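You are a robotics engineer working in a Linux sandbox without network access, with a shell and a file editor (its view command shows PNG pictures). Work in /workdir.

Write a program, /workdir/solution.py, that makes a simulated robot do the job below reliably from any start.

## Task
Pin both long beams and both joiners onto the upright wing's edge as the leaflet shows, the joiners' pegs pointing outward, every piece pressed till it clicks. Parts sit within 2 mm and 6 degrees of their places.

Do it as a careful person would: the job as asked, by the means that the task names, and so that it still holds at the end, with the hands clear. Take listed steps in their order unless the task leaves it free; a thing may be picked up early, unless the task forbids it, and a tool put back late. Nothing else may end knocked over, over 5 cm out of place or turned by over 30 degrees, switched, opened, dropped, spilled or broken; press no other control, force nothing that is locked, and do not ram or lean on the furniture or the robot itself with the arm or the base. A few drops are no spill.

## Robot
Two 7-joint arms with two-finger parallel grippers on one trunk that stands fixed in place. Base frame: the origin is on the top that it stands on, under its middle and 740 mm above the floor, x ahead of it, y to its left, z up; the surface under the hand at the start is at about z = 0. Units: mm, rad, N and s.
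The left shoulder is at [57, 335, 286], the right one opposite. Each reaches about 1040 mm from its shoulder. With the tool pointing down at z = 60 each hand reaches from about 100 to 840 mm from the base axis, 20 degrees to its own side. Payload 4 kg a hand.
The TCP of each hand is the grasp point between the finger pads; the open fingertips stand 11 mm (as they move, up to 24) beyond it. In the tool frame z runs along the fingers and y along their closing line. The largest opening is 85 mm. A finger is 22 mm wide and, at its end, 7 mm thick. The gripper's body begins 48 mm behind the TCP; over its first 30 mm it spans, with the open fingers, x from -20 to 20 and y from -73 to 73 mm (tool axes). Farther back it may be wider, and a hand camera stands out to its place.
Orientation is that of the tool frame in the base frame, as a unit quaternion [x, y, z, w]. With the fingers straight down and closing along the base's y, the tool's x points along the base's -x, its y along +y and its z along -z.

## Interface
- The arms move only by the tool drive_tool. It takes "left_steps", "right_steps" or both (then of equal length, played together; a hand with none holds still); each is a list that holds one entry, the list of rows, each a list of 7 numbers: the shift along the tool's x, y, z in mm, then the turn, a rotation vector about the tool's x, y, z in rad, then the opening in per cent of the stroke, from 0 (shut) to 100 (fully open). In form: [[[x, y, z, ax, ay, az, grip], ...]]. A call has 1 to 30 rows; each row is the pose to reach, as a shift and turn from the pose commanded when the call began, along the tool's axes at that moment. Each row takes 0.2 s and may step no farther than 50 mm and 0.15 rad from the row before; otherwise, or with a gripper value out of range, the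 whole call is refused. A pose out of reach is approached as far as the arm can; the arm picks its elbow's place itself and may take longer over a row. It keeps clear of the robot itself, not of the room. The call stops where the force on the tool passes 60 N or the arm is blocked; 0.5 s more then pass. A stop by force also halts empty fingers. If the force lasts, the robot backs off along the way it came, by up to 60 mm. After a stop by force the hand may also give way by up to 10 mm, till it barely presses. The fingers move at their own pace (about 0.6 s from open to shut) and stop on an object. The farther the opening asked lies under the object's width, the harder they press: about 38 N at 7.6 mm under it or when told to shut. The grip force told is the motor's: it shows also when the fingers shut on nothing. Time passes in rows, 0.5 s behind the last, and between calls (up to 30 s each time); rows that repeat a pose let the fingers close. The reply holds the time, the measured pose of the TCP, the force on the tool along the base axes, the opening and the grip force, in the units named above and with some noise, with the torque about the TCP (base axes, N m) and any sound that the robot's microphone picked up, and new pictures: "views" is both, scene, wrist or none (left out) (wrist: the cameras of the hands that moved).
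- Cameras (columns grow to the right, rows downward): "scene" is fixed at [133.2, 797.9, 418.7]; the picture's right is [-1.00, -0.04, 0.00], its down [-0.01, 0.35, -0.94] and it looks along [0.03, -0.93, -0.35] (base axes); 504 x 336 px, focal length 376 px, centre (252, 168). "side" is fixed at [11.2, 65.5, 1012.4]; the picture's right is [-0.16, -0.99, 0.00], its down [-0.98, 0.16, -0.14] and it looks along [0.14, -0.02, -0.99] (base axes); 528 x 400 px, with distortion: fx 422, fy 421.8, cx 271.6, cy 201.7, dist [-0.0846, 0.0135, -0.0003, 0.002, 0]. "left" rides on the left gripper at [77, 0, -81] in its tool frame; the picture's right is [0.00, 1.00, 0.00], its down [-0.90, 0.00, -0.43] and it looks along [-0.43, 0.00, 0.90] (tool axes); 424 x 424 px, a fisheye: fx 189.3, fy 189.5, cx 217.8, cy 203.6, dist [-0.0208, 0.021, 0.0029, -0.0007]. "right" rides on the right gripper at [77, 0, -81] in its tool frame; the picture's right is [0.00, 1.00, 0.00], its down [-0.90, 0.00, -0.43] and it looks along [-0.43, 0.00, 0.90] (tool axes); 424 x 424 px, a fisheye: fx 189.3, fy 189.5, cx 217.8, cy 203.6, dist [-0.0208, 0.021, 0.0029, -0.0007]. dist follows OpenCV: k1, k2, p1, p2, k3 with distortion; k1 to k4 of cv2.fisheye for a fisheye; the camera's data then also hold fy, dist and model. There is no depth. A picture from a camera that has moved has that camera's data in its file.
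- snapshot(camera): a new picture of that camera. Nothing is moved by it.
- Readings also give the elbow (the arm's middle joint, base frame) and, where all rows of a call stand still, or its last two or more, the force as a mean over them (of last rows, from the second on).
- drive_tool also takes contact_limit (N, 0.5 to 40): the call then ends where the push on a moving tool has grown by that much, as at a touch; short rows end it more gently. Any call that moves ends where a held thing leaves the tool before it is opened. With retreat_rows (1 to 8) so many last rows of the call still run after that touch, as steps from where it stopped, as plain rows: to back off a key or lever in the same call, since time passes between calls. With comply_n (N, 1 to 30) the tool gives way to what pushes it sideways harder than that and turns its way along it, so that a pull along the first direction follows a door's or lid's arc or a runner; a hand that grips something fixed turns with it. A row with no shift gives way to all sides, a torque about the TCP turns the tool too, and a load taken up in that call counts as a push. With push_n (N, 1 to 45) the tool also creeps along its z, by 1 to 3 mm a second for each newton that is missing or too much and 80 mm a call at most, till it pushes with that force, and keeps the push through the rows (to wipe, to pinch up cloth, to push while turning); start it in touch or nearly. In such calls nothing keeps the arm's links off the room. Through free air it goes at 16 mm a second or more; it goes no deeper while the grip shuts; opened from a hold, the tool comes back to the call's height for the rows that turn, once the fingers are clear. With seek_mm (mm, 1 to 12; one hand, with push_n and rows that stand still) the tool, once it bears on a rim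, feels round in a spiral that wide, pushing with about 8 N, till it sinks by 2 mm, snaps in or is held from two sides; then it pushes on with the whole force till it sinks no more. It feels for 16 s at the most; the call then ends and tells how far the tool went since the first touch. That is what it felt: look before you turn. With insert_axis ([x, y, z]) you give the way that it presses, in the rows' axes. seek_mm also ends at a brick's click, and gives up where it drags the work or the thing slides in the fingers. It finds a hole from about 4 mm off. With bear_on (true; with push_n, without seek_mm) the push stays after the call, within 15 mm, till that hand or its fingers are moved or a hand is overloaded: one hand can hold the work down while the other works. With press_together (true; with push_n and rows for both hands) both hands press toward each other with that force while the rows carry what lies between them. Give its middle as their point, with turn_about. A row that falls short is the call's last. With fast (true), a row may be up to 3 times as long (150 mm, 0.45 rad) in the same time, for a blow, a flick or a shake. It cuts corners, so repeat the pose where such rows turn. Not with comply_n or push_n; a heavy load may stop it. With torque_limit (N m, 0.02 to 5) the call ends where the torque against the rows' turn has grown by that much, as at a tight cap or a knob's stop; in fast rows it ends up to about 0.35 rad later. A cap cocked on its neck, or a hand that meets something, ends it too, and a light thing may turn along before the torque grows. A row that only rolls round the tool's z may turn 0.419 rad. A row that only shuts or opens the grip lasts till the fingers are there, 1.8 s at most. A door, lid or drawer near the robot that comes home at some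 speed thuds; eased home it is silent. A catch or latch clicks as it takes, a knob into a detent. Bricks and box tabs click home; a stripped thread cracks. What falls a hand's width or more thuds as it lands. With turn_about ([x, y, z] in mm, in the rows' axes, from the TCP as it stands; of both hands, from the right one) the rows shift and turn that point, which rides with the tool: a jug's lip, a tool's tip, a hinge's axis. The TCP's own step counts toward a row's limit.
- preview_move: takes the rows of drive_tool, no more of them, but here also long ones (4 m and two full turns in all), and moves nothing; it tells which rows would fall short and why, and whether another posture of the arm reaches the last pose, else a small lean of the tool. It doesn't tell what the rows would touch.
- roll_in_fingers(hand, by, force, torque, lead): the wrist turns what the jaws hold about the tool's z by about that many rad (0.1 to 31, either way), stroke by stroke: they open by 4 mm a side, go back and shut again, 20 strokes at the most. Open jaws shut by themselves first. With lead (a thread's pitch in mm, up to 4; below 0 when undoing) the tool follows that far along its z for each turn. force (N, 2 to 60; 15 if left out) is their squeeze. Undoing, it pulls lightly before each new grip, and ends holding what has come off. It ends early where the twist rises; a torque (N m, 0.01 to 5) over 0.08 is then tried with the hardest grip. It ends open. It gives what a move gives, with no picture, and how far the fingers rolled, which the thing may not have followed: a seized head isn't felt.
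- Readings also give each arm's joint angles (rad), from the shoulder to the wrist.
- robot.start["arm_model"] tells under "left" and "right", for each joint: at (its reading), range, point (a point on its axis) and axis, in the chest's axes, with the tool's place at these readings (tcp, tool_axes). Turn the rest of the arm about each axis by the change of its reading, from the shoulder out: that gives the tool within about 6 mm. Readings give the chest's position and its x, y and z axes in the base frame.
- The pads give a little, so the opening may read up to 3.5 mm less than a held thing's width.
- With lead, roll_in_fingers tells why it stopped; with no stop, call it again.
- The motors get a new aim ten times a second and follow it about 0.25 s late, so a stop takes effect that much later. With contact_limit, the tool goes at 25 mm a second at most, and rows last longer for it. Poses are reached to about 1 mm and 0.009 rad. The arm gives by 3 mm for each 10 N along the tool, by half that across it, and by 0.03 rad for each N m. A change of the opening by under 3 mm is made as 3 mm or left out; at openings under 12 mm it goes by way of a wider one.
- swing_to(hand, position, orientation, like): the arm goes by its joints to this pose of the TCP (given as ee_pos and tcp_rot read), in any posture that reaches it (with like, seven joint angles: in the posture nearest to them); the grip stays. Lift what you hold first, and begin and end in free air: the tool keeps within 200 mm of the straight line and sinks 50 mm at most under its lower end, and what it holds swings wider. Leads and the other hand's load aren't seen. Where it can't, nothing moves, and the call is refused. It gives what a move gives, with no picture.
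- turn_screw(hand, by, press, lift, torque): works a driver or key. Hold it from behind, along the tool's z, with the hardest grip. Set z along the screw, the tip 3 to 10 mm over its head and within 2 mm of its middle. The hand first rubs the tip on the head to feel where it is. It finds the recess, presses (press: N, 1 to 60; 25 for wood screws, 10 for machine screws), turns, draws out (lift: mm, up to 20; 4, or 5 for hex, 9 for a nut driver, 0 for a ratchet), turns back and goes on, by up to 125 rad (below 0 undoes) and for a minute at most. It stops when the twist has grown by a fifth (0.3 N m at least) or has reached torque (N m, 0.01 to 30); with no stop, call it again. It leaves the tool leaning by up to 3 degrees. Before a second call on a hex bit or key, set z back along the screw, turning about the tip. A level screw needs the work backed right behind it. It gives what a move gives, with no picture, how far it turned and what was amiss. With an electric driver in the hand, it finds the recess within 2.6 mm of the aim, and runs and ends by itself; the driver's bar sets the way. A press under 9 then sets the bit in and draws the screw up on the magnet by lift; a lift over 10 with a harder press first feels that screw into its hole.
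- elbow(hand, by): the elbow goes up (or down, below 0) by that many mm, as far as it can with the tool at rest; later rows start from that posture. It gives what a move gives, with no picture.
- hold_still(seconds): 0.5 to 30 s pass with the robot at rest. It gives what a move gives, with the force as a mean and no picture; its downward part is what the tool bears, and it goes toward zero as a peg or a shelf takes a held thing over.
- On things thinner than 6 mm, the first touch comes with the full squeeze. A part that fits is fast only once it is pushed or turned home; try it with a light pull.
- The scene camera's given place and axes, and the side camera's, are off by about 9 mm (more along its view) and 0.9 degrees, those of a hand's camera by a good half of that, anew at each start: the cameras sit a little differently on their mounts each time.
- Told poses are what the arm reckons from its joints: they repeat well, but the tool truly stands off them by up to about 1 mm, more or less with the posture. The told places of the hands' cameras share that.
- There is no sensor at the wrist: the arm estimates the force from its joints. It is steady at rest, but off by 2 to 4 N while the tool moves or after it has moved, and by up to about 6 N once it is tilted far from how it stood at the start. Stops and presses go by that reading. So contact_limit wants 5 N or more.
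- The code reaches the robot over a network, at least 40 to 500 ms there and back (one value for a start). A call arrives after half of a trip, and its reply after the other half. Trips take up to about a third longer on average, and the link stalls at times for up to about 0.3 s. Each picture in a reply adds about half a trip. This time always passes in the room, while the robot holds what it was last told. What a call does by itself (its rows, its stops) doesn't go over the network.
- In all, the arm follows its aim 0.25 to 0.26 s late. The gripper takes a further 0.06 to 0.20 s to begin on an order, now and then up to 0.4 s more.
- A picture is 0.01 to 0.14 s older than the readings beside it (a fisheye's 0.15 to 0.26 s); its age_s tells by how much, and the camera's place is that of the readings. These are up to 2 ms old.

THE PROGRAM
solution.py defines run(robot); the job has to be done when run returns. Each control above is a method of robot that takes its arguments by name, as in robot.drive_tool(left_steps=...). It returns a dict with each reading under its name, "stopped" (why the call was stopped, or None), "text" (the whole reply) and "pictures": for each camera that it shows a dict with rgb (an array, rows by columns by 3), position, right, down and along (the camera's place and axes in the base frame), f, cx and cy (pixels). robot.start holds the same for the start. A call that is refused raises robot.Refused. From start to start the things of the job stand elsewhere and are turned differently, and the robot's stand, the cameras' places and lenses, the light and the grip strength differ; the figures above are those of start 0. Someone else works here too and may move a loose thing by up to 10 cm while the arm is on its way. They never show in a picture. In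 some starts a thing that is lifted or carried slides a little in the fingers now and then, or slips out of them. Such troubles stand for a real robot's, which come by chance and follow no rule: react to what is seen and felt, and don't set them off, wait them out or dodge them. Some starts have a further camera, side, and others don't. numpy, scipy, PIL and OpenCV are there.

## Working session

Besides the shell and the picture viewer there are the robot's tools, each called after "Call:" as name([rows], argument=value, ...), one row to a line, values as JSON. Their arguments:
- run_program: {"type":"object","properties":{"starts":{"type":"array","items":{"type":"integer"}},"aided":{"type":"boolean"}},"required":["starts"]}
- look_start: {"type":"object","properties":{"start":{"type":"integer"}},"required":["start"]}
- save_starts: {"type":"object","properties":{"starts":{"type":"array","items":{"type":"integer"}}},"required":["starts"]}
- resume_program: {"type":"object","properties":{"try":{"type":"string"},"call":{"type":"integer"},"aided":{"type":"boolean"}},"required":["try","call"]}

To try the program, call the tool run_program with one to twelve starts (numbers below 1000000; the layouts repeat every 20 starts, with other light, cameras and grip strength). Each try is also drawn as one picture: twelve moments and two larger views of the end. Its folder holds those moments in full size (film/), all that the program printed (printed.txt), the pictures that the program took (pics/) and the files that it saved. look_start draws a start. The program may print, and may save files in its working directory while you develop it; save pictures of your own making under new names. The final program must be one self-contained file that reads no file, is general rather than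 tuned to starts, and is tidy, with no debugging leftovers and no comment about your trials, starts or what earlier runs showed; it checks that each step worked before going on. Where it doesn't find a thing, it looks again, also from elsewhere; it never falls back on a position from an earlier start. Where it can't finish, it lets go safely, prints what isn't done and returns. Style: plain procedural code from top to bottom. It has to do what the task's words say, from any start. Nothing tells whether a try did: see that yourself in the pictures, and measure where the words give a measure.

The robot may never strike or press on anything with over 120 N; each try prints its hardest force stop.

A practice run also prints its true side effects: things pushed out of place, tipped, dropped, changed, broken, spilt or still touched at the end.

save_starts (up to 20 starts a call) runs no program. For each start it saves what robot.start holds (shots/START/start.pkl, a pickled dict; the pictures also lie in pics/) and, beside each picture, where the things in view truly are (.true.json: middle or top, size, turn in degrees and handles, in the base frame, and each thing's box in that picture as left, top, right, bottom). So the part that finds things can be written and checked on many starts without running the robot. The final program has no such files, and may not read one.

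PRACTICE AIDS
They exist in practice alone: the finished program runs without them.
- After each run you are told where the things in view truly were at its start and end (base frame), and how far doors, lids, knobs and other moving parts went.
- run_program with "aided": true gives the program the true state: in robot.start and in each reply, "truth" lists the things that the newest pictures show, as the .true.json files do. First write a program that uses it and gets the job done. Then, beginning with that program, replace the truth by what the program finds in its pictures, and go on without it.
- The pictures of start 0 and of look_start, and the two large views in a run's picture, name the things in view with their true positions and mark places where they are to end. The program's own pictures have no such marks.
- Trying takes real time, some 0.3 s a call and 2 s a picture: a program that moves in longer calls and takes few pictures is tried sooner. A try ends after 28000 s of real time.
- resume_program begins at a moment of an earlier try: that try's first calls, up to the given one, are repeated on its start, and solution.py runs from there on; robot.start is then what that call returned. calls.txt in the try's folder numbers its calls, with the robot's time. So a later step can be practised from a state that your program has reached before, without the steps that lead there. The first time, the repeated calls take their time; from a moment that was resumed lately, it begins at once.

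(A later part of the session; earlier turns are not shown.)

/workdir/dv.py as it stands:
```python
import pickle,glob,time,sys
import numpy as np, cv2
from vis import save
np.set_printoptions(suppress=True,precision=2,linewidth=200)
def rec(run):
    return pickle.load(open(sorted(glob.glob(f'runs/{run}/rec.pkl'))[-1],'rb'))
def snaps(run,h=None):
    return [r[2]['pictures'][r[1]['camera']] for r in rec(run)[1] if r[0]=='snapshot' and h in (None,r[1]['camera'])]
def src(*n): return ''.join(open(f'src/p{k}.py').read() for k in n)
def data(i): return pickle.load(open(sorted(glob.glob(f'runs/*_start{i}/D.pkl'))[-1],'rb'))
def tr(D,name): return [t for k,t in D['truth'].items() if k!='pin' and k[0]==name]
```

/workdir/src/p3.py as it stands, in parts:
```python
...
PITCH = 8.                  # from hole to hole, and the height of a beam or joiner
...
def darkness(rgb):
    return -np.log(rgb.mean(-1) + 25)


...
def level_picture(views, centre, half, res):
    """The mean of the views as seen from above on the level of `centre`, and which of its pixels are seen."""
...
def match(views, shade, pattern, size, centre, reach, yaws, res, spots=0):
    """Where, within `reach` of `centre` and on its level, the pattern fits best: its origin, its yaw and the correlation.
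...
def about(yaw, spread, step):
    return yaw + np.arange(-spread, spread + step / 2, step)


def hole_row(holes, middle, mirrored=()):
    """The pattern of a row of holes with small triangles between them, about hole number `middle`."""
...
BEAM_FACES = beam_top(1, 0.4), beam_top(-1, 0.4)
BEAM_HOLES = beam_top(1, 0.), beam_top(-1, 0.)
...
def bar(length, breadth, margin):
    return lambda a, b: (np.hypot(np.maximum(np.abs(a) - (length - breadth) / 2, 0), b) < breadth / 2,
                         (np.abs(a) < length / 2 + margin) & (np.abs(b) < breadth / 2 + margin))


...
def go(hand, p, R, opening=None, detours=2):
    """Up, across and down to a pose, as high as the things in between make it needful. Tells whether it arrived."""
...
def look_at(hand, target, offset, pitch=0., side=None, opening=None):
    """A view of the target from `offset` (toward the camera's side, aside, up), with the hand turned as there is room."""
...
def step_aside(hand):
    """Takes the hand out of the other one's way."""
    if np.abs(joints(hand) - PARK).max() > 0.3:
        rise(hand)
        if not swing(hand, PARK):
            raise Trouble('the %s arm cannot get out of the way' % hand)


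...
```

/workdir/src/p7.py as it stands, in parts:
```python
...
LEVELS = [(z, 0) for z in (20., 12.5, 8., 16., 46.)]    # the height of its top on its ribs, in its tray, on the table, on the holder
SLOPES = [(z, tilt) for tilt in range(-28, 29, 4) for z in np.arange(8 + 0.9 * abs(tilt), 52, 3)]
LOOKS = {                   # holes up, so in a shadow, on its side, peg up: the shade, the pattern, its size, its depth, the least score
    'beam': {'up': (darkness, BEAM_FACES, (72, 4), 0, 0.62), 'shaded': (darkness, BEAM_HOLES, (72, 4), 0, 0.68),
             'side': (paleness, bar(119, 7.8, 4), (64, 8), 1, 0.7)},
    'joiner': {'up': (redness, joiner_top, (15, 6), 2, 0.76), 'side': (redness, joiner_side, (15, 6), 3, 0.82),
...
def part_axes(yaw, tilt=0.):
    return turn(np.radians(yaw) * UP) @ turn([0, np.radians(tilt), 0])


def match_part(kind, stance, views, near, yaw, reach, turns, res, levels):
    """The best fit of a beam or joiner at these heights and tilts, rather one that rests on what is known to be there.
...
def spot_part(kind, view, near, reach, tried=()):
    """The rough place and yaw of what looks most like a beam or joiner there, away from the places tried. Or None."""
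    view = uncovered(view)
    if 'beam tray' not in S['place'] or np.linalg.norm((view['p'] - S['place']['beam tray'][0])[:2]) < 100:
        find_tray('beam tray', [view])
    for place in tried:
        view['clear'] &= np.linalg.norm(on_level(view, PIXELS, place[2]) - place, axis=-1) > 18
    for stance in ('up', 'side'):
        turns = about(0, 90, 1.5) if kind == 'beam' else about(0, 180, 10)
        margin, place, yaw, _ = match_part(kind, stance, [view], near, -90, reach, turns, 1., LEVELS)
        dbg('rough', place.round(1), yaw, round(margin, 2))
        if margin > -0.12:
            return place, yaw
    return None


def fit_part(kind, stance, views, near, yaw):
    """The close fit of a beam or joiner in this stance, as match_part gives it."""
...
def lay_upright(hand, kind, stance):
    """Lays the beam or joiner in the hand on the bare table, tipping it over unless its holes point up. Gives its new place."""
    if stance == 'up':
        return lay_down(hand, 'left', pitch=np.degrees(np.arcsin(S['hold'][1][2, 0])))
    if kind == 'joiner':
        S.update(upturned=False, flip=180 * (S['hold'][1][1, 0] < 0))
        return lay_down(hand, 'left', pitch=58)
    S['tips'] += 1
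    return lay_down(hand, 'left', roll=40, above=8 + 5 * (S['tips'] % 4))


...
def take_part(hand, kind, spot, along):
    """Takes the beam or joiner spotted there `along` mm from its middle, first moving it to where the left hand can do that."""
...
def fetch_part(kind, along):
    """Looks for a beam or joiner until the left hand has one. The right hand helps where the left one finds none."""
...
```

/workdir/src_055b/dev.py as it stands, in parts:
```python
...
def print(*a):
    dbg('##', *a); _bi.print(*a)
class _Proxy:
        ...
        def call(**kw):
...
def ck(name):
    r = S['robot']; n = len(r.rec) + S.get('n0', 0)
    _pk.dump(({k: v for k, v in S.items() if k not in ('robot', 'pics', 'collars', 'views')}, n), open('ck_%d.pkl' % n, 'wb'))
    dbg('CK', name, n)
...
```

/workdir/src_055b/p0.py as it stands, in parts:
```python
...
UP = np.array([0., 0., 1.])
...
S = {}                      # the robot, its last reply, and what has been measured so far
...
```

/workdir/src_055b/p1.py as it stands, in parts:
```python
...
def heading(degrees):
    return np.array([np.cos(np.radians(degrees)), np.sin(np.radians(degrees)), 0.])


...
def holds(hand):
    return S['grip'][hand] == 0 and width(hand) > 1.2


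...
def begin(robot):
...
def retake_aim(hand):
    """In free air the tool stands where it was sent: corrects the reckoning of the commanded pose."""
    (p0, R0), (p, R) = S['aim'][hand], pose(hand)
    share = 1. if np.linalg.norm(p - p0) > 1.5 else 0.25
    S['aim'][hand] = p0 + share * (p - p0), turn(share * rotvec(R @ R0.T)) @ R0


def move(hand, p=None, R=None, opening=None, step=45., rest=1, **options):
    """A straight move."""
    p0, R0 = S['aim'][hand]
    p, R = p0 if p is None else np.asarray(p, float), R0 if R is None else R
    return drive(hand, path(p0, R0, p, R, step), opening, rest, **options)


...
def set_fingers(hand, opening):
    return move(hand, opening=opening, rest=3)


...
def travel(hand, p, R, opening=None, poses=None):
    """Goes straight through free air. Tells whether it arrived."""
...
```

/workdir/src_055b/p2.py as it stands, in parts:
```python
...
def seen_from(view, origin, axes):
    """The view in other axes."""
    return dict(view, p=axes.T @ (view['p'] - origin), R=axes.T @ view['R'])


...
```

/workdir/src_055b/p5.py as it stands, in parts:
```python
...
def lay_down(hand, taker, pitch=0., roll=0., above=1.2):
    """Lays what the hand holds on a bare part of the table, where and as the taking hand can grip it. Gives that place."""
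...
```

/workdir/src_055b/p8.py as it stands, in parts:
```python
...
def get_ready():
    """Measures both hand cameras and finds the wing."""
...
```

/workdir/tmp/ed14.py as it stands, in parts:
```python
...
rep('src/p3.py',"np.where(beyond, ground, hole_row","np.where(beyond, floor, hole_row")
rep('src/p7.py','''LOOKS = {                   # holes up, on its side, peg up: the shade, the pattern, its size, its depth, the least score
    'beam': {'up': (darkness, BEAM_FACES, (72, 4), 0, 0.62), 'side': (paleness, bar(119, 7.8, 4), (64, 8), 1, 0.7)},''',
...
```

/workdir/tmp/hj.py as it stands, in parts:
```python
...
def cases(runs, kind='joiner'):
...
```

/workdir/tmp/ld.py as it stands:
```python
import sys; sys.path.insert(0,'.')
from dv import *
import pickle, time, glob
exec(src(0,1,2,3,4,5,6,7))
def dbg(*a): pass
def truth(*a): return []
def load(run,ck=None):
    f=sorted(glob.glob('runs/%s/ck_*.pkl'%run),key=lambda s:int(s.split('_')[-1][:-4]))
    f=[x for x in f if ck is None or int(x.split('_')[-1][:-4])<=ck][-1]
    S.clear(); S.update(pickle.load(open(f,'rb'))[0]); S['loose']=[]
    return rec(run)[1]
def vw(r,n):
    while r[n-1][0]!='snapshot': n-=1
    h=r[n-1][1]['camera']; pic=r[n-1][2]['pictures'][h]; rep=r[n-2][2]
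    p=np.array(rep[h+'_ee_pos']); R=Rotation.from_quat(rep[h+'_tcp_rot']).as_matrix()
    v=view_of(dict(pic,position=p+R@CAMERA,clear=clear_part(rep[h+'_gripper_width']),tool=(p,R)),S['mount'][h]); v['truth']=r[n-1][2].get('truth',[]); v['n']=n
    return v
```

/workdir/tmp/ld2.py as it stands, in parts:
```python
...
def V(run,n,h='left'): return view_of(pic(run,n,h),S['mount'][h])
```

```bash
cd /workdir && cat > tmp/b4.py <<'E'
exec(open('tmp/ld2.py').read())
def dbg(*a): pass
run='055_start1004'
S.update(pickle.load(open('tmp/S1004.pkl','rb')))
S['place']['beam tray']=(np.array([ 280.66, -160.72,    9.  ]),-90.)
for (a,b,near) in ((734,737,(320,-162,20)),(759,762,(280,-162,20)),(799,802,(245,-194,20))):
    vs=[V(run,a),V(run,b)]
    for st in ('up','shaded'):
        t=time.time();r=fit_part('beam',st,vs,np.array(near,float),-90.); print(a,st,round(float(r[0]),2),r[1].round(1),r[2:],round(time.time()-t,1))
# tray edges as false targets
for (a,b,near,yaw) in ((734,737,(355,-162,12),-90),(759,762,(280,-70,12),0)):
    vs=[V(run,a),V(run,b)]
    for st in ('up','shaded'):
        r=match_part('beam',st,vs,np.array(near,float),yaw,(12,12),about(0,5,1),0.5,LEVELS); print('edge',a,st,round(float(r[0]),2),r[1].round(1),r[2:])
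E
python tmp/b4.py
```

```text
734 up 0.2 [ 317.  -160.8   20. ] (np.float64(-90.39999999999999), 0) 7.5
734 shaded 0.16 [ 317.  -160.8   20. ] (np.float64(-90.6), 0) 7.6
759 up 0.22 [ 276.8 -160.7   20. ] (np.float64(-90.6), 0) 7.2
759 shaded 0.16 [ 276.8 -160.6   20. ] (np.float64(-90.6), 0) 7.2
799 up -0.44 [ 225.1 -193.9   46. ] (np.float64(-89.8), 0) 20.3
799 shaded -0.42 [ 228.4 -178.7   53.3] (np.float64(-93.8), 8) 20.0
edge 734 up -0.37 [ 350.5 -155.    12.5] (np.float64(-91.0), 0)
edge 734 shaded -0.35 [ 350.  -172.5   12.5] (np.float64(-91.0), 0)
edge 759 up -0.54 [268.5 -75.5  12.5] (np.float64(0.0), 0)
edge 759 shaded -0.46 [268.5 -76.   12.5] (np.float64(0.0), 0)
```

```bash
cd /workdir && cat > tmp/ed15.py <<'E'
from tmp.e import *
rep('src/p7.py','''LOOKS = {                   # holes up, so in a shadow, on its side, peg up: the shade, the pattern, its size, its depth, the least score
    'beam': {'up': (darkness, BEAM_FACES, (72, 4), 0, 0.62), 'shaded': (darkness, BEAM_HOLES, (72, 4), 0, 0.68),
             'side': (paleness, bar(119, 7.8, 4), (64, 8), 1, 0.7)},''',
'''LOOKS = {       # holes up, on its side, holes up in a shadow, peg up: the shade, the pattern, its size, its depth, the least score
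    'beam': {'up': (darkness, BEAM_FACES, (72, 4), 0, 0.62), 'side': (paleness, bar(119, 7.8, 4), (64, 8), 1, 0.7),
             'shaded': (darkness, BEAM_HOLES, (72, 4), 0, 0.66)},''')
rep('src/p7.py',"    for stance in ('up', 'side'):\n","    for stance in ('up', 'side', 'shaded') if kind == 'beam' else ('up', 'side'):\n")
rep('src/p7.py',"""    if stance == 'up':
        return lay_down""","""    if stance in ('up', 'shaded'):
        return lay_down""")
E
python -m tmp.ed15 && cat > ex26.py <<'E'


def run(robot):
    begin(robot)
    get_ready()
    call('left')
    for across, along, drop in ((27.8, 96, 0.8), (-27.8, 85, 0.8)):
        try:
            S['attempt'] = 0
            fetch_part('beam', 45)
            origin, yaw = S['place']['wing']
            middle = origin * [1, 1, 0] + along * heading(yaw) + across * heading(yaw + 90) + 16 * UP
            (offset, Q), A = S['hold'], part_axes(yaw)
            p, R = middle + A @ offset, A @ Q
            dbg('hold', offset, middle, p)
            if not go('left', p + 60 * UP + np.sign(across) * 6 * heading(yaw + 90), R):
                dbg('no way'); 
            travel('left', p + 6 * UP + np.sign(across) * 6 * heading(yaw + 90), R)
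            move('left', p + drop * UP + 1.5 * UP, R)
            set_fingers('left', 14)
            move('left', p + 50 * UP, step=8)
            retake_aim('left')
            ck('===== laid on the ledge')
            view = look_at('left', (origin + 90 * heading(yaw) + np.sign(across) * 80 * heading(yaw + 90)) * [1, 1, 0], (0, 0, 230), opening=16)
            spot = spot_part('beam', view, middle, 40)
            dbg('SPOT', spot)
            dbg('TAKEN', spot and take_part('left', 'beam', spot, 0))
            if holds('left'):
                lay_down('left', 'left')
        except Trouble as trouble:
            dbg('TROUBLE', trouble)
    step_aside('left')
E
cat src/dev.py; ./mk.sh ex26.py
```

```text
import pickle as _pk, builtins as _bi, traceback as _tb
def dbg(*a):
    with open('log.txt', 'a') as f: _bi.print(*a, file=f)
def print(*a):
    dbg('##', *a); _bi.print(*a)
class _Proxy:
    def __init__(s, r): s._r = r; s.start = r.start; s.Refused = r.Refused; s.rec = []; s.n = 0
    def __getattr__(s, name):
        def call(**kw):
            try: rep = getattr(s._r, name)(**kw)
            except s._r.Refused as e:
                s.rec.append((name, kw, str(e))); dbg(len(s.rec), name, 'REFUSED', str(e)[:200]); raise
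            s.rec.append((name, kw, rep))
            if name == 'snapshot':
                dbg(len(s.rec), 'snap', kw['camera'])
                for h in HANDS:
                    p, R = pose(h)
                    for t in rep.get('truth', []):
                        d = R.T @ (t['centre'] - p)
                        if holds(h) and np.linalg.norm(d - [0, 0, TIP]) < (40 if 'beam' in t['name'] else 20) and t['size'][0] < 125:
                            dbg('held', h[0], t['name'], d.round(1), t['yaw'], t['tilt'])
                return rep
            if name == 'preview_move': return rep
            h = kw.get('hand') or ('left' if 'left_steps' in kw else 'right')
            tx = [l for l in rep['text'].split('\n') if not l.startswith(('left_', 'right_', 'chest', 'time', 'left joints', 'right joints'))]
            rows = kw.get(h + '_steps', [[]])[0]
            opt = {k: v for k, v in kw.items() if k in ('push_n', 'seek_mm', 'contact_limit', 'comply_n')}
            dbg(len(s.rec), name[:2] + h[0].upper(), '%.0f' % rep['time'], len(rows), rep[h + '_ee_pos'], 'F', rep[h + '_wrist_force'], 'w', rep[h + '_gripper_width'],
                'q', np.round(rep[h + '_joint angles'], 1).tolist() if len(rows) > 6 or name != 'drive_tool' else '', opt or '', '|'.join(t[:140] for t in tx))
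            return rep
        return call
_run = run
def run(robot):
    p = _Proxy(robot)
    try: _run(p)
    except Exception:
        dbg(_tb.format_exc()); raise
    finally: _pk.dump((dict(robot.start), p.rec), open('rec.pkl', 'wb'))
def ck(name):
    r = S['robot']; n = len(r.rec) + S.get('n0', 0)
    _pk.dump(({k: v for k, v in S.items() if k not in ('robot', 'pics', 'collars', 'views')}, n), open('ck_%d.pkl' % n, 'wb'))
    dbg('CK', name, n)
def restore(robot, run, n):
    d, n = _pk.load(open('/workdir/runs/%s/ck_%d.pkl' % (run, n), 'rb'))
    S.clear(); S.update(d); S.update(robot=robot, n0=n, pics=[])
def truth(name='', above=60):
    return [(t['name'], t['centre'], t['yaw'], t['tilt']) for t in S.get('truth', []) if name in t['name'] and t['centre'][2] > above and 'leaflet' not in t['name']]
def dbg_truth(reply): S['truth'] = reply.get('truth', [])
```

Call:
run_program(starts=[1004], aided=true)

```text
start 1004: the program ran to its end; ended at 530 s after 204 calls; force stops 0; side effects: none; picture: runs/056_start1004/film.png
truly, at the start (base frame, mm): long pin middle [225.0, 359.0, 8.0], turned -50.0 degrees; long beam middle [276.0, -160.0, 16.0], turned -90.0 degrees; long beam middle [316.0, -160.0, 16.0], turned -90.0 degrees; joiner middle [240.0, -126.0, 16.0], turned -90.0 degrees; joiner middle [240.0, -196.0, 16.0], turned -90.0 degrees; wing leaflet middle [561.0, 43.0, 133.0], turned -79.0 degrees; upright wing middle [250.0, 90.0, 58.0], turned -90.0 degrees; slotted holder middle [250.0, 90.0, 19.0], turned -90.0 degrees; pin tray middle [262.0, 326.0, 10.0], turned -93.0 degrees; beam tray middle [280.0, -160.0, 7.0], turned -90.0 degrees
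truly, at the end (base frame, mm): long pin middle [225.0, 359.0, 8.0], turned -50.0 degrees; long beam middle [222.0, 7.0, 12.0], turned -90.0 degrees; long beam middle [120.0, -149.0, 4.0], turned -130.0 degrees; joiner middle [240.0, -126.0, 16.0], turned -90.0 degrees; joiner middle [240.0, -196.0, 16.0], turned -90.0 degrees; pin tray middle [262.0, 326.0, 10.0], turned -93.0 degrees
```

```bash
cd /workdir; grep -v "^[0-9]* \(dr\|ho\|sw\|snap\|el\)" runs/056_start1004/log.txt | cut -c1-260 | tail -70
```

```text
wing [250.18019037  93.74939078 102.        ] -89.75 0.75812775
beam tray (array([ 279.85847827, -157.68920587,    9.        ]), np.float64(-89.95)) 0.9 [('beam tray', [280.0, -160.0, 7.0], -90.0, 0)]
beam tray (array([ 280.35847827, -160.18920587,    9.        ]), np.float64(-89.95)) 0.92 [('beam tray', [280.0, -160.0, 7.0], -90.0, 0)]
fits up [0.72, 0.55, 0.4, 0.69, 0.24] 5
rough [ 316.1 -160.7   20. ] -90.0 0.1
fits up [0.8, 0.28, 0.13, 0.59, 0.18] 5
fits up [0.82] 1
beam [ 316.1 -160.3   20. ] -90.4 0 0.2 up 1.09 [('long beam', [316.0, -160.0, 16.0], -90.0, 0)]
grip risk 0.11 side -90 pitch 0 open 16 [ 315.7 -205.3   37.8]
width 7.7
hold [45.08673221  0.06652816 17.825     ] [278.39880343  -2.12839537  16.        ] [278.66205831 -47.21440811  33.825     ]
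CK ===== laid on the ledge 92
fits up [0.39, 0.48, 0.42, 0.51, 0.25] 5
rough [279.4 -18.1  16. ] -90.0 -0.11
SPOT (array([279.39880343, -18.12839537,  16.        ]), np.float64(-90.0))
fits up [0.34, 0.54, 0.37, 0.59, 0.18] 5
fits up [0.19, 0.2, 0.2, 0.19, 0.19] 161
fits up [0.59] 1
beam [279.1 -17.9  16. ] -89.6 0 -0.03 up 0.56 [('long beam', [279.0, -1.0, 12.0], -90.0, 0)]
fits side [0.59, 0.57, 0.55, 0.64, 0.21] 5
fits side [0.41, 0.36, 0.31, 0.27, 0.26] 161
fits side [0.66] 1
beam [279.2  -1.2  17. ] -89.8 0 -0.04 side 0.67 [('long beam', [279.0, -1.0, 12.0], -90.0, 0)]
fits shaded [0.43, 0.62, 0.44, 0.68, 0.39] 5
fits shaded [0.35, 0.33, 0.3, 0.27, 0.24] 161
fits shaded [0.7] 1
beam [279.   -9.9  16. ] -89.8 0 0.04 shaded 0.78 [('long beam', [279.0, -1.0, 12.0], -90.0, 0)]
grip risk 0.16 side -90 pitch -12 open 16 [279.1 -50.1  34.8]
width 7.7
laid [ 120. -150.    1.]
fits up [0.31, 0.52, 0.6, 0.41, 0.29] 5
rough [ 152. -110.    8.] -130.5 -0.02
fits up [0.17, 0.41, 0.75, 0.19, 0.15] 5
fits up [0.77] 1
beam [ 147.4 -115.7    8. ] -129.7 0 0.15 up 0.5 [('long beam', [148.0, -116.0, 4.0], -130.0, 0)]
grip risk 0.00 side -130 pitch 0 open 16 [ 147.4 -115.7   25.8]
width 7.7
TAKEN True
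laid [ 120. -150.    1.]
beam tray (array([ 279.85847827, -160.68920587,    9.        ]), np.float64(-89.95)) 0.92 [('beam tray', [280.0, -160.0, 7.0], -90.0, 0)]
fits up [0.67, 0.55, 0.4, 0.62, 0.27] 5
rough [ 275.9 -161.1   20. ] -90.0 0.05
fits up [0.78, 0.26, 0.19, 0.57, 0.19] 5
fits up [0.82] 1
beam [ 276.2 -160.1   20. ] -90.4 0 0.2 up 0.94 [('long beam', [276.0, -160.0, 16.0], -90.0, 0), ('beam tray', [280.0, -160.0, 7.0], -90.0, 0)]
grip risk 0.11 side -90 pitch 0 open 16 [ 275.9 -205.1   37.8]
width 7.3
hold [44.94514702 -0.05110009 17.975     ] [222.7513363    8.62889992  16.        ] [222.89634627 -36.31604222  33.975     ]
CK ===== laid on the ledge 168
fits up [0.43, 0.51, 0.45, 0.53, 0.23] 5
rough [221.8  -8.4  16. ] -90.0 -0.09
SPOT (array([221.7513363 ,  -8.37110008,  16.        ]), np.float64(-90.0))
fits up [0.35, 0.56, 0.4, 0.62, 0.2] 5
fits up [0.2, 0.2, 0.23, 0.22, 0.19] 161
fits up [0.64] 1
beam [222.1   8.1  16. ] -89.6 0 0.02 up 0.87 [('long beam', [222.0, 9.0, 12.0], -90.0, 0)]
fits up [0.36, 0.57, 0.4, 0.63, 0.1] 5
fits up [0.17, 0.16, 0.16, 0.16, 0.14] 161
fits up [0.64] 1
beam [222.3   8.   16. ] -89.6 0 0.02 up 0.89 [('long beam', [222.0, 9.0, 12.0], -90.0, 0)]
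grip risk 0.25 side 90 pitch 25 open 16 [222.6 -47.7  35.4]
TROUBLE a part has slipped from the fingers
elbow 70 [ 1.8  1.   1.   1.5 -0.5  1.5 -2.3]
```

```bash
cd /workdir && tail -32 runs/056_start1004/log.txt | cut -c1-230; python - <<'E'
import glob,re,numpy as np
rows=[]
for f in glob.glob('runs/0[45]*/log.txt'):
    for l in open(f):
        m=re.match(r"beam \[([^\]]*)\] (\S+) (\S+) (\S+) (\w+) \S+ \[\('long beam', \[([^\]]*)\], (\S+), (\S+)\)",l)
        if m and float(m[4])>-0.02:
            a=np.array(m[1].split(),float); t=np.array(m[6].split(','),float)
            rows.append((float(m[4]),m[5],round(float(np.linalg.norm((a-t)[:2])),1),a[2],m[3],f.split('/')[1]))
rows.sort()
print(len(rows)); 
for r in rows[:32]: print(r)
print([r for r in rows if r[2]>3])
E
```

```text
beam [222.1   8.1  16. ] -89.6 0 0.02 up 0.87 [('long beam', [222.0, 9.0, 12.0], -90.0, 0)]
181 drL 453 4 [301.6, -15.0, 152.6] F [-1.3, -0.3, 0.4] w 16.7 q   
182 drL 457 17 [156.1, 49.3, 151.9] F [1.1, -1.4, 1.4] w 16.7 q [1.4, 0.2, 0.2, 2.2, -0.0, 0.7, -0.4]  
183 drL 459 4 [155.8, 49.2, 56.9] F [-0.3, 0.6, 1.8] w 16.7 q   
184 hoR 461 0 [310.6, -578.3, 354.1] F [0.3, -1.3, -0.2] w 85.1 q [-0.8, 0.1, 0.0, 1.6, 0.0, 1.4, -0.0]  
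185 snap left
186 drL 463 4 [155.3, 49.5, 152.4] F [-0.2, 0.7, -1.2] w 16.7 q   
187 drL 468 21 [289.0, -36.6, 152.1] F [-1.7, -0.9, 1.7] w 16.7 q [0.7, 0.5, -0.4, 1.8, 0.2, 0.9, 2.2]  
188 drL 470 4 [288.7, -36.7, 56.5] F [-0.8, -0.7, 3.0] w 16.7 q   
189 hoR 472 0 [310.6, -578.3, 354.1] F [0.3, -1.3, -0.2] w 85.1 q [-0.8, 0.1, 0.0, 1.6, 0.0, 1.4, -0.0]  
190 snap left
fits up [0.36, 0.57, 0.4, 0.63, 0.1] 5
fits up [0.17, 0.16, 0.16, 0.16, 0.14] 161
fits up [0.64] 1
beam [222.3   8.   16. ] -89.6 0 0.02 up 0.89 [('long beam', [222.0, 9.0, 12.0], -90.0, 0)]
grip risk 0.25 side 90 pitch 25 open 16 [222.6 -47.7  35.4]
191 drL 494 3 [288.5, -37.2, 110.6] F [0.6, -0.4, 0.1] w 16.7 q   
192 drL 499 18 [256.4, -45.3, 109.4] F [0.5, -1.3, 1.8] w 16.7 q [1.4, 0.7, 0.4, 1.7, -0.1, 1.0, -0.0]  
193 drL 504 20 [222.2, -53.4, 109.7] F [1.6, -0.1, 0.9] w 16.7 q [1.8, 1.0, 1.1, 1.5, -0.5, 1.5, -2.3]  
194 drL 505 3 [223.2, -53.2, 65.1] F [0.7, -1.5, 3.0] w 16.7 q   
195 drL 506 2 [222.7, -47.5, 51.3] F [0.1, -0.5, 3.5] w 16.7 q   
196 hoR 508 0 [310.6, -578.3, 354.1] F [0.4, -1.5, -0.2] w 85.1 q [-0.8, 0.1, 0.0, 1.6, 0.0, 1.4, -0.0]  
197 drL 510 6 [222.3, -48.0, 35.7] F [0.1, -0.1, 3.0] w 16.7 q  {'contact_limit': 6} 
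198 hoR 511 0 [310.6, -578.3, 354.1] F [0.3, -1.4, -0.1] w 85.1 q [-0.8, 0.1, 0.0, 1.6, 0.0, 1.4, -0.0]  
199 drL 513 4 [222.3, -48.2, 36.0] F [0.2, -0.2, 3.0] w 7.3 q   
200 drL 514 5 [222.7, -48.3, 65.7] F [0.6, -1.1, -0.1] w 0.0 q   stopped in row 5 (left hand): the held thing left the tool; the commanded pose is now the measured one
TROUBLE a part has slipped from the fingers
201 drL 516 3 [222.5, -48.4, 120.6] F [0.3, -1.7, 1.2] w 0.0 q   
elbow 70 [ 1.8  1.   1.   1.5 -0.5  1.5 -2.3]
202 elL 519 0 [222.6, -48.7, 120.3] F [0.4, 0.1, 1.2] w 0.0 q [1.4, 0.8, 0.3, 1.5, -0.1, 1.3, -2.7]  
203 drL 521 8 [222.8, -47.2, 360.5] F [0.5, -0.2, 0.9] w 0.0 q [1.4, 0.2, 0.3, 1.4, -0.1, 1.5, -2.7]  
204 swL 530 0 [307.7, 582.8, 354.4] F [0.5, -1.5, 1.8] w 0.0 q [-0.8, 0.1, 0.0, 1.6, -0.0, 1.4, 0.0]  
187
(-0.01, 'True', 8.4, np.float64(11.1), '-4', '043_start0')
(-0.01, 'True', 15.8, np.float64(10.5), '4', '043_start2')
(-0.01, 'up', 16.6, np.float64(14.0), '0', '050_start21')
(0.01, 'True', 0.9, np.float64(20.0), '0', '043_start3')
(0.01, 'True', 8.3, np.float64(27.7), '16', '043_start2')
(0.01, 'True', 14.7, np.float64(11.6), '-4', '043_start3')
(0.01, 'True', 15.7, np.float64(8.0), '0', '044_start28')
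(0.01, 'up', 16.4, np.float64(16.0), '0', '050_start21')
(0.02, 'True', 0.6, np.float64(20.0), '0', '043_start3')
(0.02, 'True', 15.5, np.float64(16.0), '0', '044_start31')
(0.02, 'up', 0.9, np.float64(16.0), '0', '056_start1004')
(0.02, 'up', 1.0, np.float64(16.0), '0', '056_start1004')
(0.03, 'True', 0.7, np.float64(11.6), '-4', '043_start0')
(0.03, 'True', 0.9, np.float64(10.7), '-4', '044_start21')
(0.03, 'True', 1.1, np.float64(20.0), '0', '043_start3')
(0.03, 'True', 23.2, np.float64(16.0), '0', '043_start12')
(0.04, 'True', 7.9, np.float64(8.0), '0', '043_start2')
(0.04, 'shaded', 8.9, np.float64(16.0), '0', '056_start1004')
(0.05, 'True', 8.3, np.float64(28.9), '20', '043_start0')
(0.06, 'True', 8.5, np.float64(8.0), '0', '043_start0')
(0.06, 'True', 8.7, np.float64(13.5), '-4', '043_start3')
(0.07, 'False', 1.2, np.float64(17.0), '0', '043_start12')
(0.07, 'False', 3.7, np.float64(16.0), '0', '043_start12')
(0.07, 'True', 1.0, np.float64(8.0), '0', '043_start0')
(0.07, 'up', 1.1, np.float64(8.0), '0', '050_start21')
(0.08, 'False', 3.7, np.float64(17.0), '0', '043_start2')
(0.08, 'True', 7.9, np.float64(8.0), '0', '043_start0')
(0.08, 'True', 8.2, np.float64(12.5), '0', '043_start12')
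(0.09, 'True', 0.9, np.float64(8.0), '0', '044_start28')
(0.09, 'True', 7.8, np.float64(8.0), '0', '043_start0')
(0.09, 'True', 8.2, np.float64(14.0), '4', '043_start0')
(0.09, 'True', 16.8, np.float64(16.0), '0', '044_start28')
[(-0.01, 'True', 8.4, np.float64(11.1), '-4', '043_start0'), (-0.01, 'True', 15.8, np.float64(10.5), '4', '043_start2'), (-0.01, 'up', 16.6, np.float64(14.0), '0', '050_start21'), (0.01, 'True', 8.3, np.float64(27.7), '16', '043_start2'), (0.01, 'True', 14.7, np.float64(11.6), '-4', '043_start3'), (0.01, 'True', 15.7, np.float64(8.0), '0', '044_start28'), (0.01, 'up', 16.4, np.float64(16.0), '0', '050_start21'), (0.02, 'True', 15.5, np.float64(16.0), '0', '044_start31'), (0.03, 'True', 23.2, np.float64(16.0), '0', '043_start12'), (0.04, 'True', 7.9, np.float64(8.0), '0', '043_start2'), (0.04, 'shaded', 8.9, np.float64(16.0), '0', '056_start1004'), (0.05, 'True', 8.3, np.float64(28.9), '20', '043_start0'), (0.06, 'True', 8.5, np.float64(8.0), '0', '043_start0'), (0.06, 'True', 8.7, np.float64(13.5), '-4', '043_start3'), (0.07, 'False', 3.7, np.float64(16.0), '0', '043_start12'), (0.08, 'False', 3.7, np.float64(17.0), '0', '043_start2'), (0.08, 'True', 7.9, np.float64(8.0), '0', '043_start0'), (0.08, 'True', 8.2, np.float64(12.5), '0', '043_start12'), (0.09, 'True', 7.8, np.float64(8.0), '0', '043_start0'), (0.09, 'True', 8.2, np.float64(14.0), '4', '043_start0'), (0.09, 'True', 16.8, np.float64(16.0), '0', '044_start28'), (0.1, 'True', 7.2, np.float64(8.0), '0', '043_start2'), (0.11, 'True', 7.7, np.float64(8.0), '0', '043_start0'), (0.11, 'True', 7.9, np.float64(8.0), '0', '043_start0'), (0.11, 'True', 8.0, np.float64(8.0), '0', '043_start0'), (0.12, 'True', 7.2, np.float64(12.5), '0', '043_start0'), (0.12, 'True', 7.3, np.float64(8.0), '0', '043_start0'),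 (0.12, 'True', 7.5, np.float64(8.0), '0', '043_start3'), (0.12, 'True', 7.9, np.float64(8.0), '0', '043_start0'), (0.13, 'False', 3.9, np.float64(20.0), '0', '043_start3'), (0.13, 'True', 7.9, np.float64(8.0), '0', '043_start12'), (0.14, 'True', 7.3, np.float64(8.0), '0', '043_start3'), (0.14, 'True', 8.1, np.float64(20.0), '0', '043_start2'), (0.14, 'True', 8.2, np.float64(16.0), '0', '043_start3'), (0.15, 'True', 7.9, np.float64(12.5), '0', '043_start2'), (0.16, 'True', 7.2, np.float64(20.0), '0', '043_start3'), (0.17, 'False', 4.4, np.float64(20.0), '0', '043_start2'), (0.18, 'False', 4.5, np.float64(8.0), '0', '043_start2')]
```

```bash
cd /workdir && python - <<'E'
import glob,re,numpy as np
rows=[]
for f in sorted(glob.glob('runs/0[45]*/log.txt')):
    if f.split('/')[1][:3]<'044': continue
    L=open(f).read().split('\n')
    for i,l in enumerate(L):
        m=re.match(r"beam \[([^\]]*)\] (\S+) (\S+) (\S+) (\w+) \S+ \[.*?\('long beam', \[([^\]]*)\], (\S+), (\S+)\)",l)
        if m and float(m[4])>-0.02:
            a=np.array(m[1].split(),float); t=np.array(m[6].split(','),float)
            nxt=[x for x in L[i+1:i+6] if x.startswith('grip risk')]
            rows.append((float(m[4]),m[5],round(float(np.linalg.norm((a-t)[:2])),1),a.round().tolist(),m[3],f.split('/')[1],nxt[:1]))
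rows.sort()
print(len(rows)); 
for r in rows[:36]: print(r)
print([r for r in rows[36:] if r[2]>3])
E
```

```text
94
(-0.01, 'up', 16.6, [252.0, -187.0, 14.0], '0', '050_start21', ['grip risk 0.05 side 102 pitch 0 open 16 [ 255.6 -206.8   31.8]'])
(0.01, 'True', 15.7, [141.0, -108.0, 8.0], '0', '044_start28', ['grip risk 0.00 side -130 pitch 0 open 16 [ 140.7 -108.5   25.8]'])
(0.01, 'up', 16.4, [251.0, -187.0, 16.0], '0', '050_start21', [])
(0.02, 'True', 15.5, [251.0, -275.0, 16.0], '0', '044_start31', ['grip risk 0.00 side -70 pitch 0 open 16 [ 251.2 -274.6   33.8]'])
(0.02, 'up', 0.9, [222.0, 8.0, 16.0], '0', '056_start1004', [])
(0.02, 'up', 1.0, [222.0, 8.0, 16.0], '0', '056_start1004', ['grip risk 0.25 side 90 pitch 25 open 16 [222.6 -47.7  35.4]'])
(0.03, 'True', 0.9, [316.0, -128.0, 11.0], '-4', '044_start21', ['grip risk 0.00 side -148 pitch 4 open 16 [ 314.1 -129.6   28.7]'])
(0.04, 'shaded', 8.9, [279.0, -10.0, 16.0], '0', '056_start1004', ['grip risk 0.16 side -90 pitch -12 open 16 [279.1 -50.1  34.8]'])
(0.07, 'up', 1.1, [259.0, -115.0, 8.0], '0', '050_start21', ['grip risk 0.16 side 77 pitch 12 open 16 [ 250.1 -154.3   26.8]'])
(0.09, 'True', 0.9, [110.0, -147.0, 8.0], '0', '044_start28', ['grip risk 0.00 side -130 pitch 0 open 16 [ 109.7 -146.9   25.8]'])
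(0.09, 'True', 16.8, [216.0, -116.0, 16.0], '0', '044_start28', ['grip risk 0.00 side -93 pitch 0 open 16 [ 215.8 -115.8   33.8]'])
(0.09, 'up', 1.2, [276.0, -211.0, 20.0], '0', '050_start28', ['grip risk 0.08 side 89 pitch 0 open 16 [ 276.2 -235.1   37.8]'])
(0.1, 'True', 0.3, [218.0, -295.0, 18.0], '-4', '044_start21', ['grip risk 0.05 side -88 pitch 4 open 16 [ 217.6 -277.7   34.2]'])
(0.1, 'side', 0.2, [440.0, 262.0, 8.0], '0', '050_start31', ['grip risk 0.00 side -57 pitch 0 open 16 [439.8 262.1  25.8]'])
(0.1, 'up', 1.0, [338.0, -85.0, 8.0], '0', '050_start21', ['grip risk 0.00 side -103 pitch 0 open 16 [337.7 -85.3  25.8]'])
(0.11, 'True', 1.0, [304.0, -231.0, 20.0], '0', '044_start28', ['grip risk 0.00 side -76 pitch 0 open 16 [ 304.2 -230.6   37.8]'])
(0.11, 'side', 0.2, [436.0, 315.0, 8.0], '0', '050_start31', ['grip risk 0.00 side -162 pitch 0 open 16 [435.8 315.   25.8]'])
(0.11, 'side', 0.3, [448.0, 269.0, 8.0], '0', '050_start31', ['grip risk 0.00 side -56 pitch 0 open 16 [448.1 268.7  25.8]'])
(0.11, 'up', 0.2, [335.0, -83.0, 8.0], '0', '050_start21', ['grip risk 0.00 side -98 pitch 0 open 16 [335.  -83.2  25.8]'])
(0.11, 'up', 0.7, [463.0, 277.0, 8.0], '0', '050_start31', ['grip risk 0.00 side -63 pitch 0 open 16 [462.6 276.6  25.8]'])
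(0.12, 'side', 0.2, [447.0, 273.0, 8.0], '0', '050_start31', ['grip risk 0.00 side -159 pitch 0 open 16 [446.8 272.9  25.8]'])
(0.12, 'side', 0.6, [457.0, 263.0, 8.0], '0', '050_start31', ['grip risk 0.00 side -151 pitch 0 open 16 [457.  262.6  25.8]'])
(0.12, 'up', 0.9, [259.0, -115.0, 8.0], '0', '050_start21', [])
(0.13, 'True', 0.4, [258.0, -273.0, 16.0], '0', '044_start31', ['grip risk 0.00 side -109 pitch 0 open 16 [ 257.8 -273.4   33.8]'])
(0.13, 'True', 0.4, [264.0, -220.0, 17.0], '-4', '044_start21', ['grip risk 0.03 side -94 pitch 4 open 16 [ 264.8 -212.9   34.8]'])
(0.13, 'True', 0.6, [334.0, -117.0, 8.0], '0', '044_start21', ['grip risk 0.00 side -148 pitch 0 open 16 [ 334.  -117.4   25.8]'])
(0.13, 'True', 0.8, [329.0, -127.0, 8.0], '0', '044_start21', ['grip risk 0.00 side 85 pitch 0 open 16 [ 328.8 -126.8   25.8]'])
(0.13, 'side', 0.4, [466.0, 295.0, 8.0], '0', '050_start31', ['grip risk 0.00 side -140 pitch 0 open 16 [466.3 294.7  25.8]'])
(0.13, 'side', 0.5, [241.0, -238.0, 16.0], '0', '050_start31', ['grip risk 0.00 side -84 pitch 0 open 16 [ 241.2 -238.5   33.8]'])
(0.13, 'side', 0.7, [410.0, 242.0, 8.0], '0', '050_start31', ['grip risk 0.00 side -58 pitch 0 open 16 [410.5 242.5  25.8]'])
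(0.13, 'up', 0.9, [276.0, -211.0, 20.0], '0', '050_start28', ['grip risk 0.06 side -91 pitch 0 open 16 [ 276.7 -186.8   37.8]'])
(0.14, 'False', 1.1, [342.0, -146.0, 16.0], '0', '044_start26', ['grip risk 0.00 side -38 pitch 0 open 16 [ 341.9 -145.9   33.8]'])
(0.14, 'True', 0.9, [133.0, -248.0, 8.0], '0', '044_start26', ['grip risk 0.10 side 154 pitch 0 open 16 [ 169.1 -265.9   25.8]'])
(0.15, 'True', 1.2, [276.0, -211.0, 20.0], '0', '044_start28', ['grip risk 0.06 side -91 pitch 0 open 16 [ 276.4 -186.8   37.8]'])
(0.15, 'True', 1.2, [276.0, -211.0, 20.0], '0', '044_start28', ['grip risk 0.08 side 89 pitch 0 open 16 [ 275.9 -234.8   37.8]'])
(0.15, 'up', 0.7, [147.0, -116.0, 8.0], '0', '056_start1004', ['grip risk 0.00 side -130 pitch 0 open 16 [ 147.4 -115.7   25.8]'])
[]
```

```bash
cd /workdir && cat > tmp/b5.py <<'E'
exec(open('tmp/ld.py').read())
import re
out=[]
for f in sorted(glob.glob('runs/0[45]*/log.txt')):
    run=f.split('/')[1]
    if run[:3]<'043': continue
    L=open(f).read().split('\n'); cases=[]; snaps_=[]
    for i,l in enumerate(L):
        m=re.match(r"(\d+) snap",l)
        if m: snaps_.append(int(m[1]))
        m=re.match(r"beam \[([^\]]*)\] (\S+) (\S+) (\S+) (\w+) \S+ \[.*?\('long beam', \[([^\]]*)\], (\S+), (\S+)\)",l)
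        if m and float(m[4])>-0.05 and m[5] in('up','True','shaded'):
            cases.append((snaps_[-2:],np.array(m[1].split(),float),float(m[2]),float(m[3]),float(m[4]),np.array(m[6].split(','),float)))
    if not cases: continue
    try: r=load(run)
    except Exception as e: print(run,'skip',e); continue
    for sn,mid,yaw,tilt,mar,t in cases:
        try: vs=[vw(r,n) for n in sn]
        except Exception as e: continue
        vs=[{k:v[k] for k in ('rgb','p','R','f','fy','cx','cy','dist','clear')} for v in vs]
        out.append((run,vs,mid,yaw,tilt,mar,t))
pickle.dump(out,open('tmp/beams.pkl','wb')); print(len(out))
E
time python tmp/b5.py; cat > tmp/b6.py <<'E'
exec(open('tmp/ld.py').read())
C=pickle.load(open('tmp/beams.pkl','rb'))
bad=0;n=0;gaps=[]
for run,vs,mid,yaw,tilt,mar,t in C:
    A=part_axes(yaw,tilt); off=(t-mid)@heading(yaw)/np.cos(np.radians(tilt))/8
    level=[seen_from(v,mid,A) for v in vs]
    fits=np.array([match(level,darkness,hole_row([0],0),(4,4),np.array([k*PITCH,0,0]),0.5,[0.],0.25)[2] for k in range(-11,12)])
    s=np.convolve(fits,np.ones(15),'valid'); k=s.argmax()-4; gap=np.diff(np.sort(s))[-1]
    gaps.append(gap)
    if k!=round(off) or gap<0.2: print(run,mar,mid,tilt,'true %.1f got %d gap %.2f'%(off,k,gap),'BAD'*int(k!=round(off)),'\n   ',' '.join('%d'%round(10*x) for x in fits))
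    bad+=k!=round(off); n+=round(off)!=0
print(len(C),'was wrong',n,'now wrong',bad,np.percentile(gaps,[5,25,50]))
E
time python tmp/b6.py | tail -80
```

```text
146
043_start0 0.12 [ 181.8 -271.5   12.5] 0.0 true -0.9 got -1 gap 0.10  
    0 0 3 6 8 7 7 7 7 7 7 7 7 7 7 7 8 6 5 1 0 0 0
043_start0 0.05 [ 193.3 -165.2   28.9] 20.0 true -1.1 got -1 gap 0.19  
    1 4 3 6 8 8 8 8 8 8 8 7 8 8 8 7 8 6 4 -1 0 1 0
043_start0 0.09 [ 329.5 -224.     8. ] 0.0 true -1.0 got 0 gap 0.03 BAD 
    0 1 2 5 7 7 8 7 7 7 7 8 7 7 8 7 7 6 5 -1 3 0 0
043_start0 0.11 [ 329.7 -224.     8. ] 0.0 true -1.0 got -1 gap 0.12  
    0 1 2 6 7 7 7 7 7 8 7 7 7 8 8 7 8 6 5 0 0 0 0
043_start0 0.12 [ 329.4 -224.     8. ] 0.0 true -1.0 got -1 gap 0.12  
    0 1 0 7 8 7 8 7 7 7 7 8 8 7 8 7 7 6 5 0 0 0 0
043_start0 0.11 [ 329.6 -224.2    8. ] 0.0 true -1.0 got -1 gap 0.18  
    1 1 0 7 6 7 8 7 7 7 8 7 7 7 8 7 8 6 5 0 0 0 0
043_start0 0.11 [ 329.5 -224.1    8. ] 0.0 true -1.0 got -1 gap 0.14  
    0 1 1 6 8 7 7 7 7 7 7 7 8 7 8 8 8 6 5 0 2 0 0
043_start12 0.03 [ 283.7 -242.2   16. ] 0.0 true -2.9 got -3 gap 0.17  
    3 2 8 7 7 7 8 7 7 7 8 8 8 8 8 7 0 7 -1 -1 -1 0 0
043_start2 0.01 [ 208.7 -222.3   27.7] 16.0 true -1.1 got -1 gap 0.09  
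    2 2 5 6 8 8 8 8 8 8 8 8 8 8 8 7 7 6 1 0 0 0 0
043_start3 0.14 [ 101.5 -161.4    8. ] 0.0 true -0.9 got -1 gap 0.06  
    0 0 0 0 8 8 8 8 7 7 7 7 8 8 8 8 7 8 -1 -1 0 1 1
044_start28 0.11 [ 304.2 -230.6   20. ] 0.0 true -0.0 got 0 gap 0.15  
    0 0 0 3 5 6 8 7 6 7 7 7 8 7 6 7 7 7 7 3 -1 0 0
044_start31 0.02 [ 251.2 -274.6   16. ] 0.0 true -1.9 got -2 gap 0.12  
    -1 5 5 7 7 7 6 7 7 7 7 8 7 8 8 8 6 3 6 -1 1 0 0
050_start21 0.01 [ 251.4 -187.    16. ] 0.0 true -2.0 got -2 gap 0.10  
    0 5 2 7 7 7 6 6 7 7 8 8 8 7 8 8 6 0 5 0 0 0 0
050_start21 -0.01 [ 251.5 -187.2   14. ] 0.0 true -2.1 got -2 gap 0.01  
    3 5 4 8 7 7 7 7 7 8 7 8 8 8 7 8 6 4 6 0 0 2 0
050_start28 0.16 [ 316.4 -210.8   20. ] 0.0 true -0.1 got 0 gap 0.17  
    0 0 0 1 3 7 7 8 7 7 7 7 7 6 7 8 7 7 7 1 3 0 0
050_start28 0.09 [ 276.4 -211.1   20. ] 0.0 true -0.1 got 0 gap 0.10  
    0 0 0 0 1 8 7 8 6 7 6 7 6 7 7 7 7 6 7 0 -1 1 0
056_start1004 -0.03 [279.1 -17.9  16. ] 0.0 true -2.1 got -2 gap 0.09  
    2 3 2 7 8 6 8 7 8 7 7 8 7 7 7 7 4 -4 -2 0 3 6 -2
056_start1004 0.04 [279.   -9.9  16. ] 0.0 true -1.1 got -1 gap 0.08  
    1 2 3 2 7 8 6 8 7 8 7 7 8 7 7 7 7 4 -4 -2 0 3 6
146 was wrong 35 now wrong 1 [0.1  0.39 0.5 ]
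real	0m12.067s
user	0m3.948s
sys	0m2.333s

real	0m5.362s
user	0m5.448s
sys	0m0.088s
```

```bash
cd /workdir && cat > tmp/b7.py <<'E'
exec(open('tmp/ld.py').read())
C=pickle.load(open('tmp/beams.pkl','rb'))
def cell(pattern,reach=0.5,size=(4,4)):
    return lambda level,k: match(level,darkness,pattern,size,np.array([k*PITCH,0,0]),reach,[0.],0.25)[2]
def ring(r0,r1,r2):
    return lambda a,b:(np.hypot(a,b)<r0,(np.hypot(a,b)<r2))
def half(s):
    return lambda a,b:(np.hypot(a,b)<2.7,(np.hypot(a,b)<3.9)&(s*a>-0.5))
def halves(level,k): return min(match(level,darkness,half(s),(4,4),np.array([k*PITCH,0,0]),0.25,[0.],0.25)[2] for s in (1,-1))
def rim(r,q):
    def f(level,k):
        img=darkness(level_picture(level,np.array([k*PITCH,0,0]),(4,4),0.25)[0])
        a,b=np.mgrid[-16:17,-16:17]*.25; R=np.hypot(a,b)
        ring_=img[np.abs(R-r)<0.2]; mid=img[R<1.8]
        return np.tanh(3*(mid.mean()-np.percentile(ring_,q)))
    return f
V={'old':cell(hole_row([0],0)),'ring':cell(ring(2.7,0,3.9)),'ring36':cell(ring(2.6,0,3.6)),'halves':halves,'rim3.3':rim(3.3,75),'rim3.3b':rim(3.3,90),'rim3':rim(3.0,80)}
for name,f in V.items():
    res={1:[],2:[],3:[]}
    for run,vs,mid,yaw,tilt,mar,t in C:
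        A=part_axes(yaw,tilt); off=round((t-mid)@heading(yaw)/np.cos(np.radians(tilt))/8)
        level=[seen_from(v,mid,A) for v in vs]
        fits=np.array([f(level,k) for k in range(-11,12)])
        for pw in res:
            s=np.convolve(np.maximum(fits,0)**pw/np.median(fits[6:17])**pw,np.ones(15),'valid')
            res[pw].append(s[off+4]-np.delete(s,off+4).max())
    for pw in res: print(name,pw,np.sort(res[pw])[:10].round(2),np.median(res[pw]).round(2))
E
time python tmp/b7.py
```

```text
old 1 [-0.03  0.    0.01  0.11  0.12  0.12  0.13  0.13  0.14  0.16] 0.67
old 2 [-0.04  0.    0.01  0.03  0.06  0.07  0.09  0.09  0.13  0.16] 0.7
old 3 [-0.04  0.    0.01  0.01  0.01  0.02  0.03  0.03  0.06  0.07] 0.62
ring 1 [0.   0.09 0.09 0.14 0.19 0.2  0.22 0.24 0.25 0.27] 0.78
ring 2 [0.   0.14 0.16 0.17 0.23 0.24 0.32 0.33 0.33 0.33] 0.84
ring 3 [0.   0.07 0.16 0.16 0.2  0.2  0.2  0.22 0.28 0.28] 0.79
ring36 1 [0.   0.14 0.19 0.2  0.26 0.28 0.31 0.31 0.31 0.32] 0.84
ring36 2 [0.   0.24 0.29 0.35 0.38 0.38 0.42 0.43 0.46 0.48] 0.88
ring36 3 [0.   0.24 0.28 0.3  0.3  0.33 0.38 0.39 0.39 0.39] 0.84
halves 1 [-0.24 -0.12 -0.07 -0.04 -0.02 -0.01  0.    0.    0.    0.03] 0.76
halves 2 [-0.29 -0.17 -0.1  -0.03 -0.03 -0.    0.    0.    0.    0.  ] 0.65
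halves 3 [-0.26 -0.18 -0.11 -0.03 -0.01 -0.    0.    0.    0.    0.  ] 0.52
rim3.3 1 [0.   0.   0.06 0.09 0.15 0.15 0.16 0.2  0.25 0.26] 0.73
rim3.3 2 [0.   0.   0.02 0.02 0.02 0.03 0.07 0.07 0.07 0.07] 0.54
rim3.3 3 [0.   0.   0.   0.   0.   0.01 0.02 0.02 0.02 0.02] 0.39
rim3.3b 1 [0.   0.   0.   0.   0.   0.   0.   0.   0.04 0.05] 0.67
rim3.3b 2 [0. 0. 0. 0. 0. 0. 0. 0. 0. 0.] 0.45
rim3.3b 3 [0. 0. 0. 0. 0. 0. 0. 0. 0. 0.] 0.3
rim3 1 [0.   0.   0.01 0.25 0.25 0.25 0.27 0.27 0.28 0.31] 0.73
rim3 2 [0.   0.   0.   0.06 0.06 0.06 0.07 0.07 0.08 0.1 ] 0.54
rim3 3 [0.   0.   0.   0.02 0.02 0.02 0.02 0.02 0.02 0.03] 0.4
real	0m31.169s
user	0m31.229s
sys	0m0.104s
```

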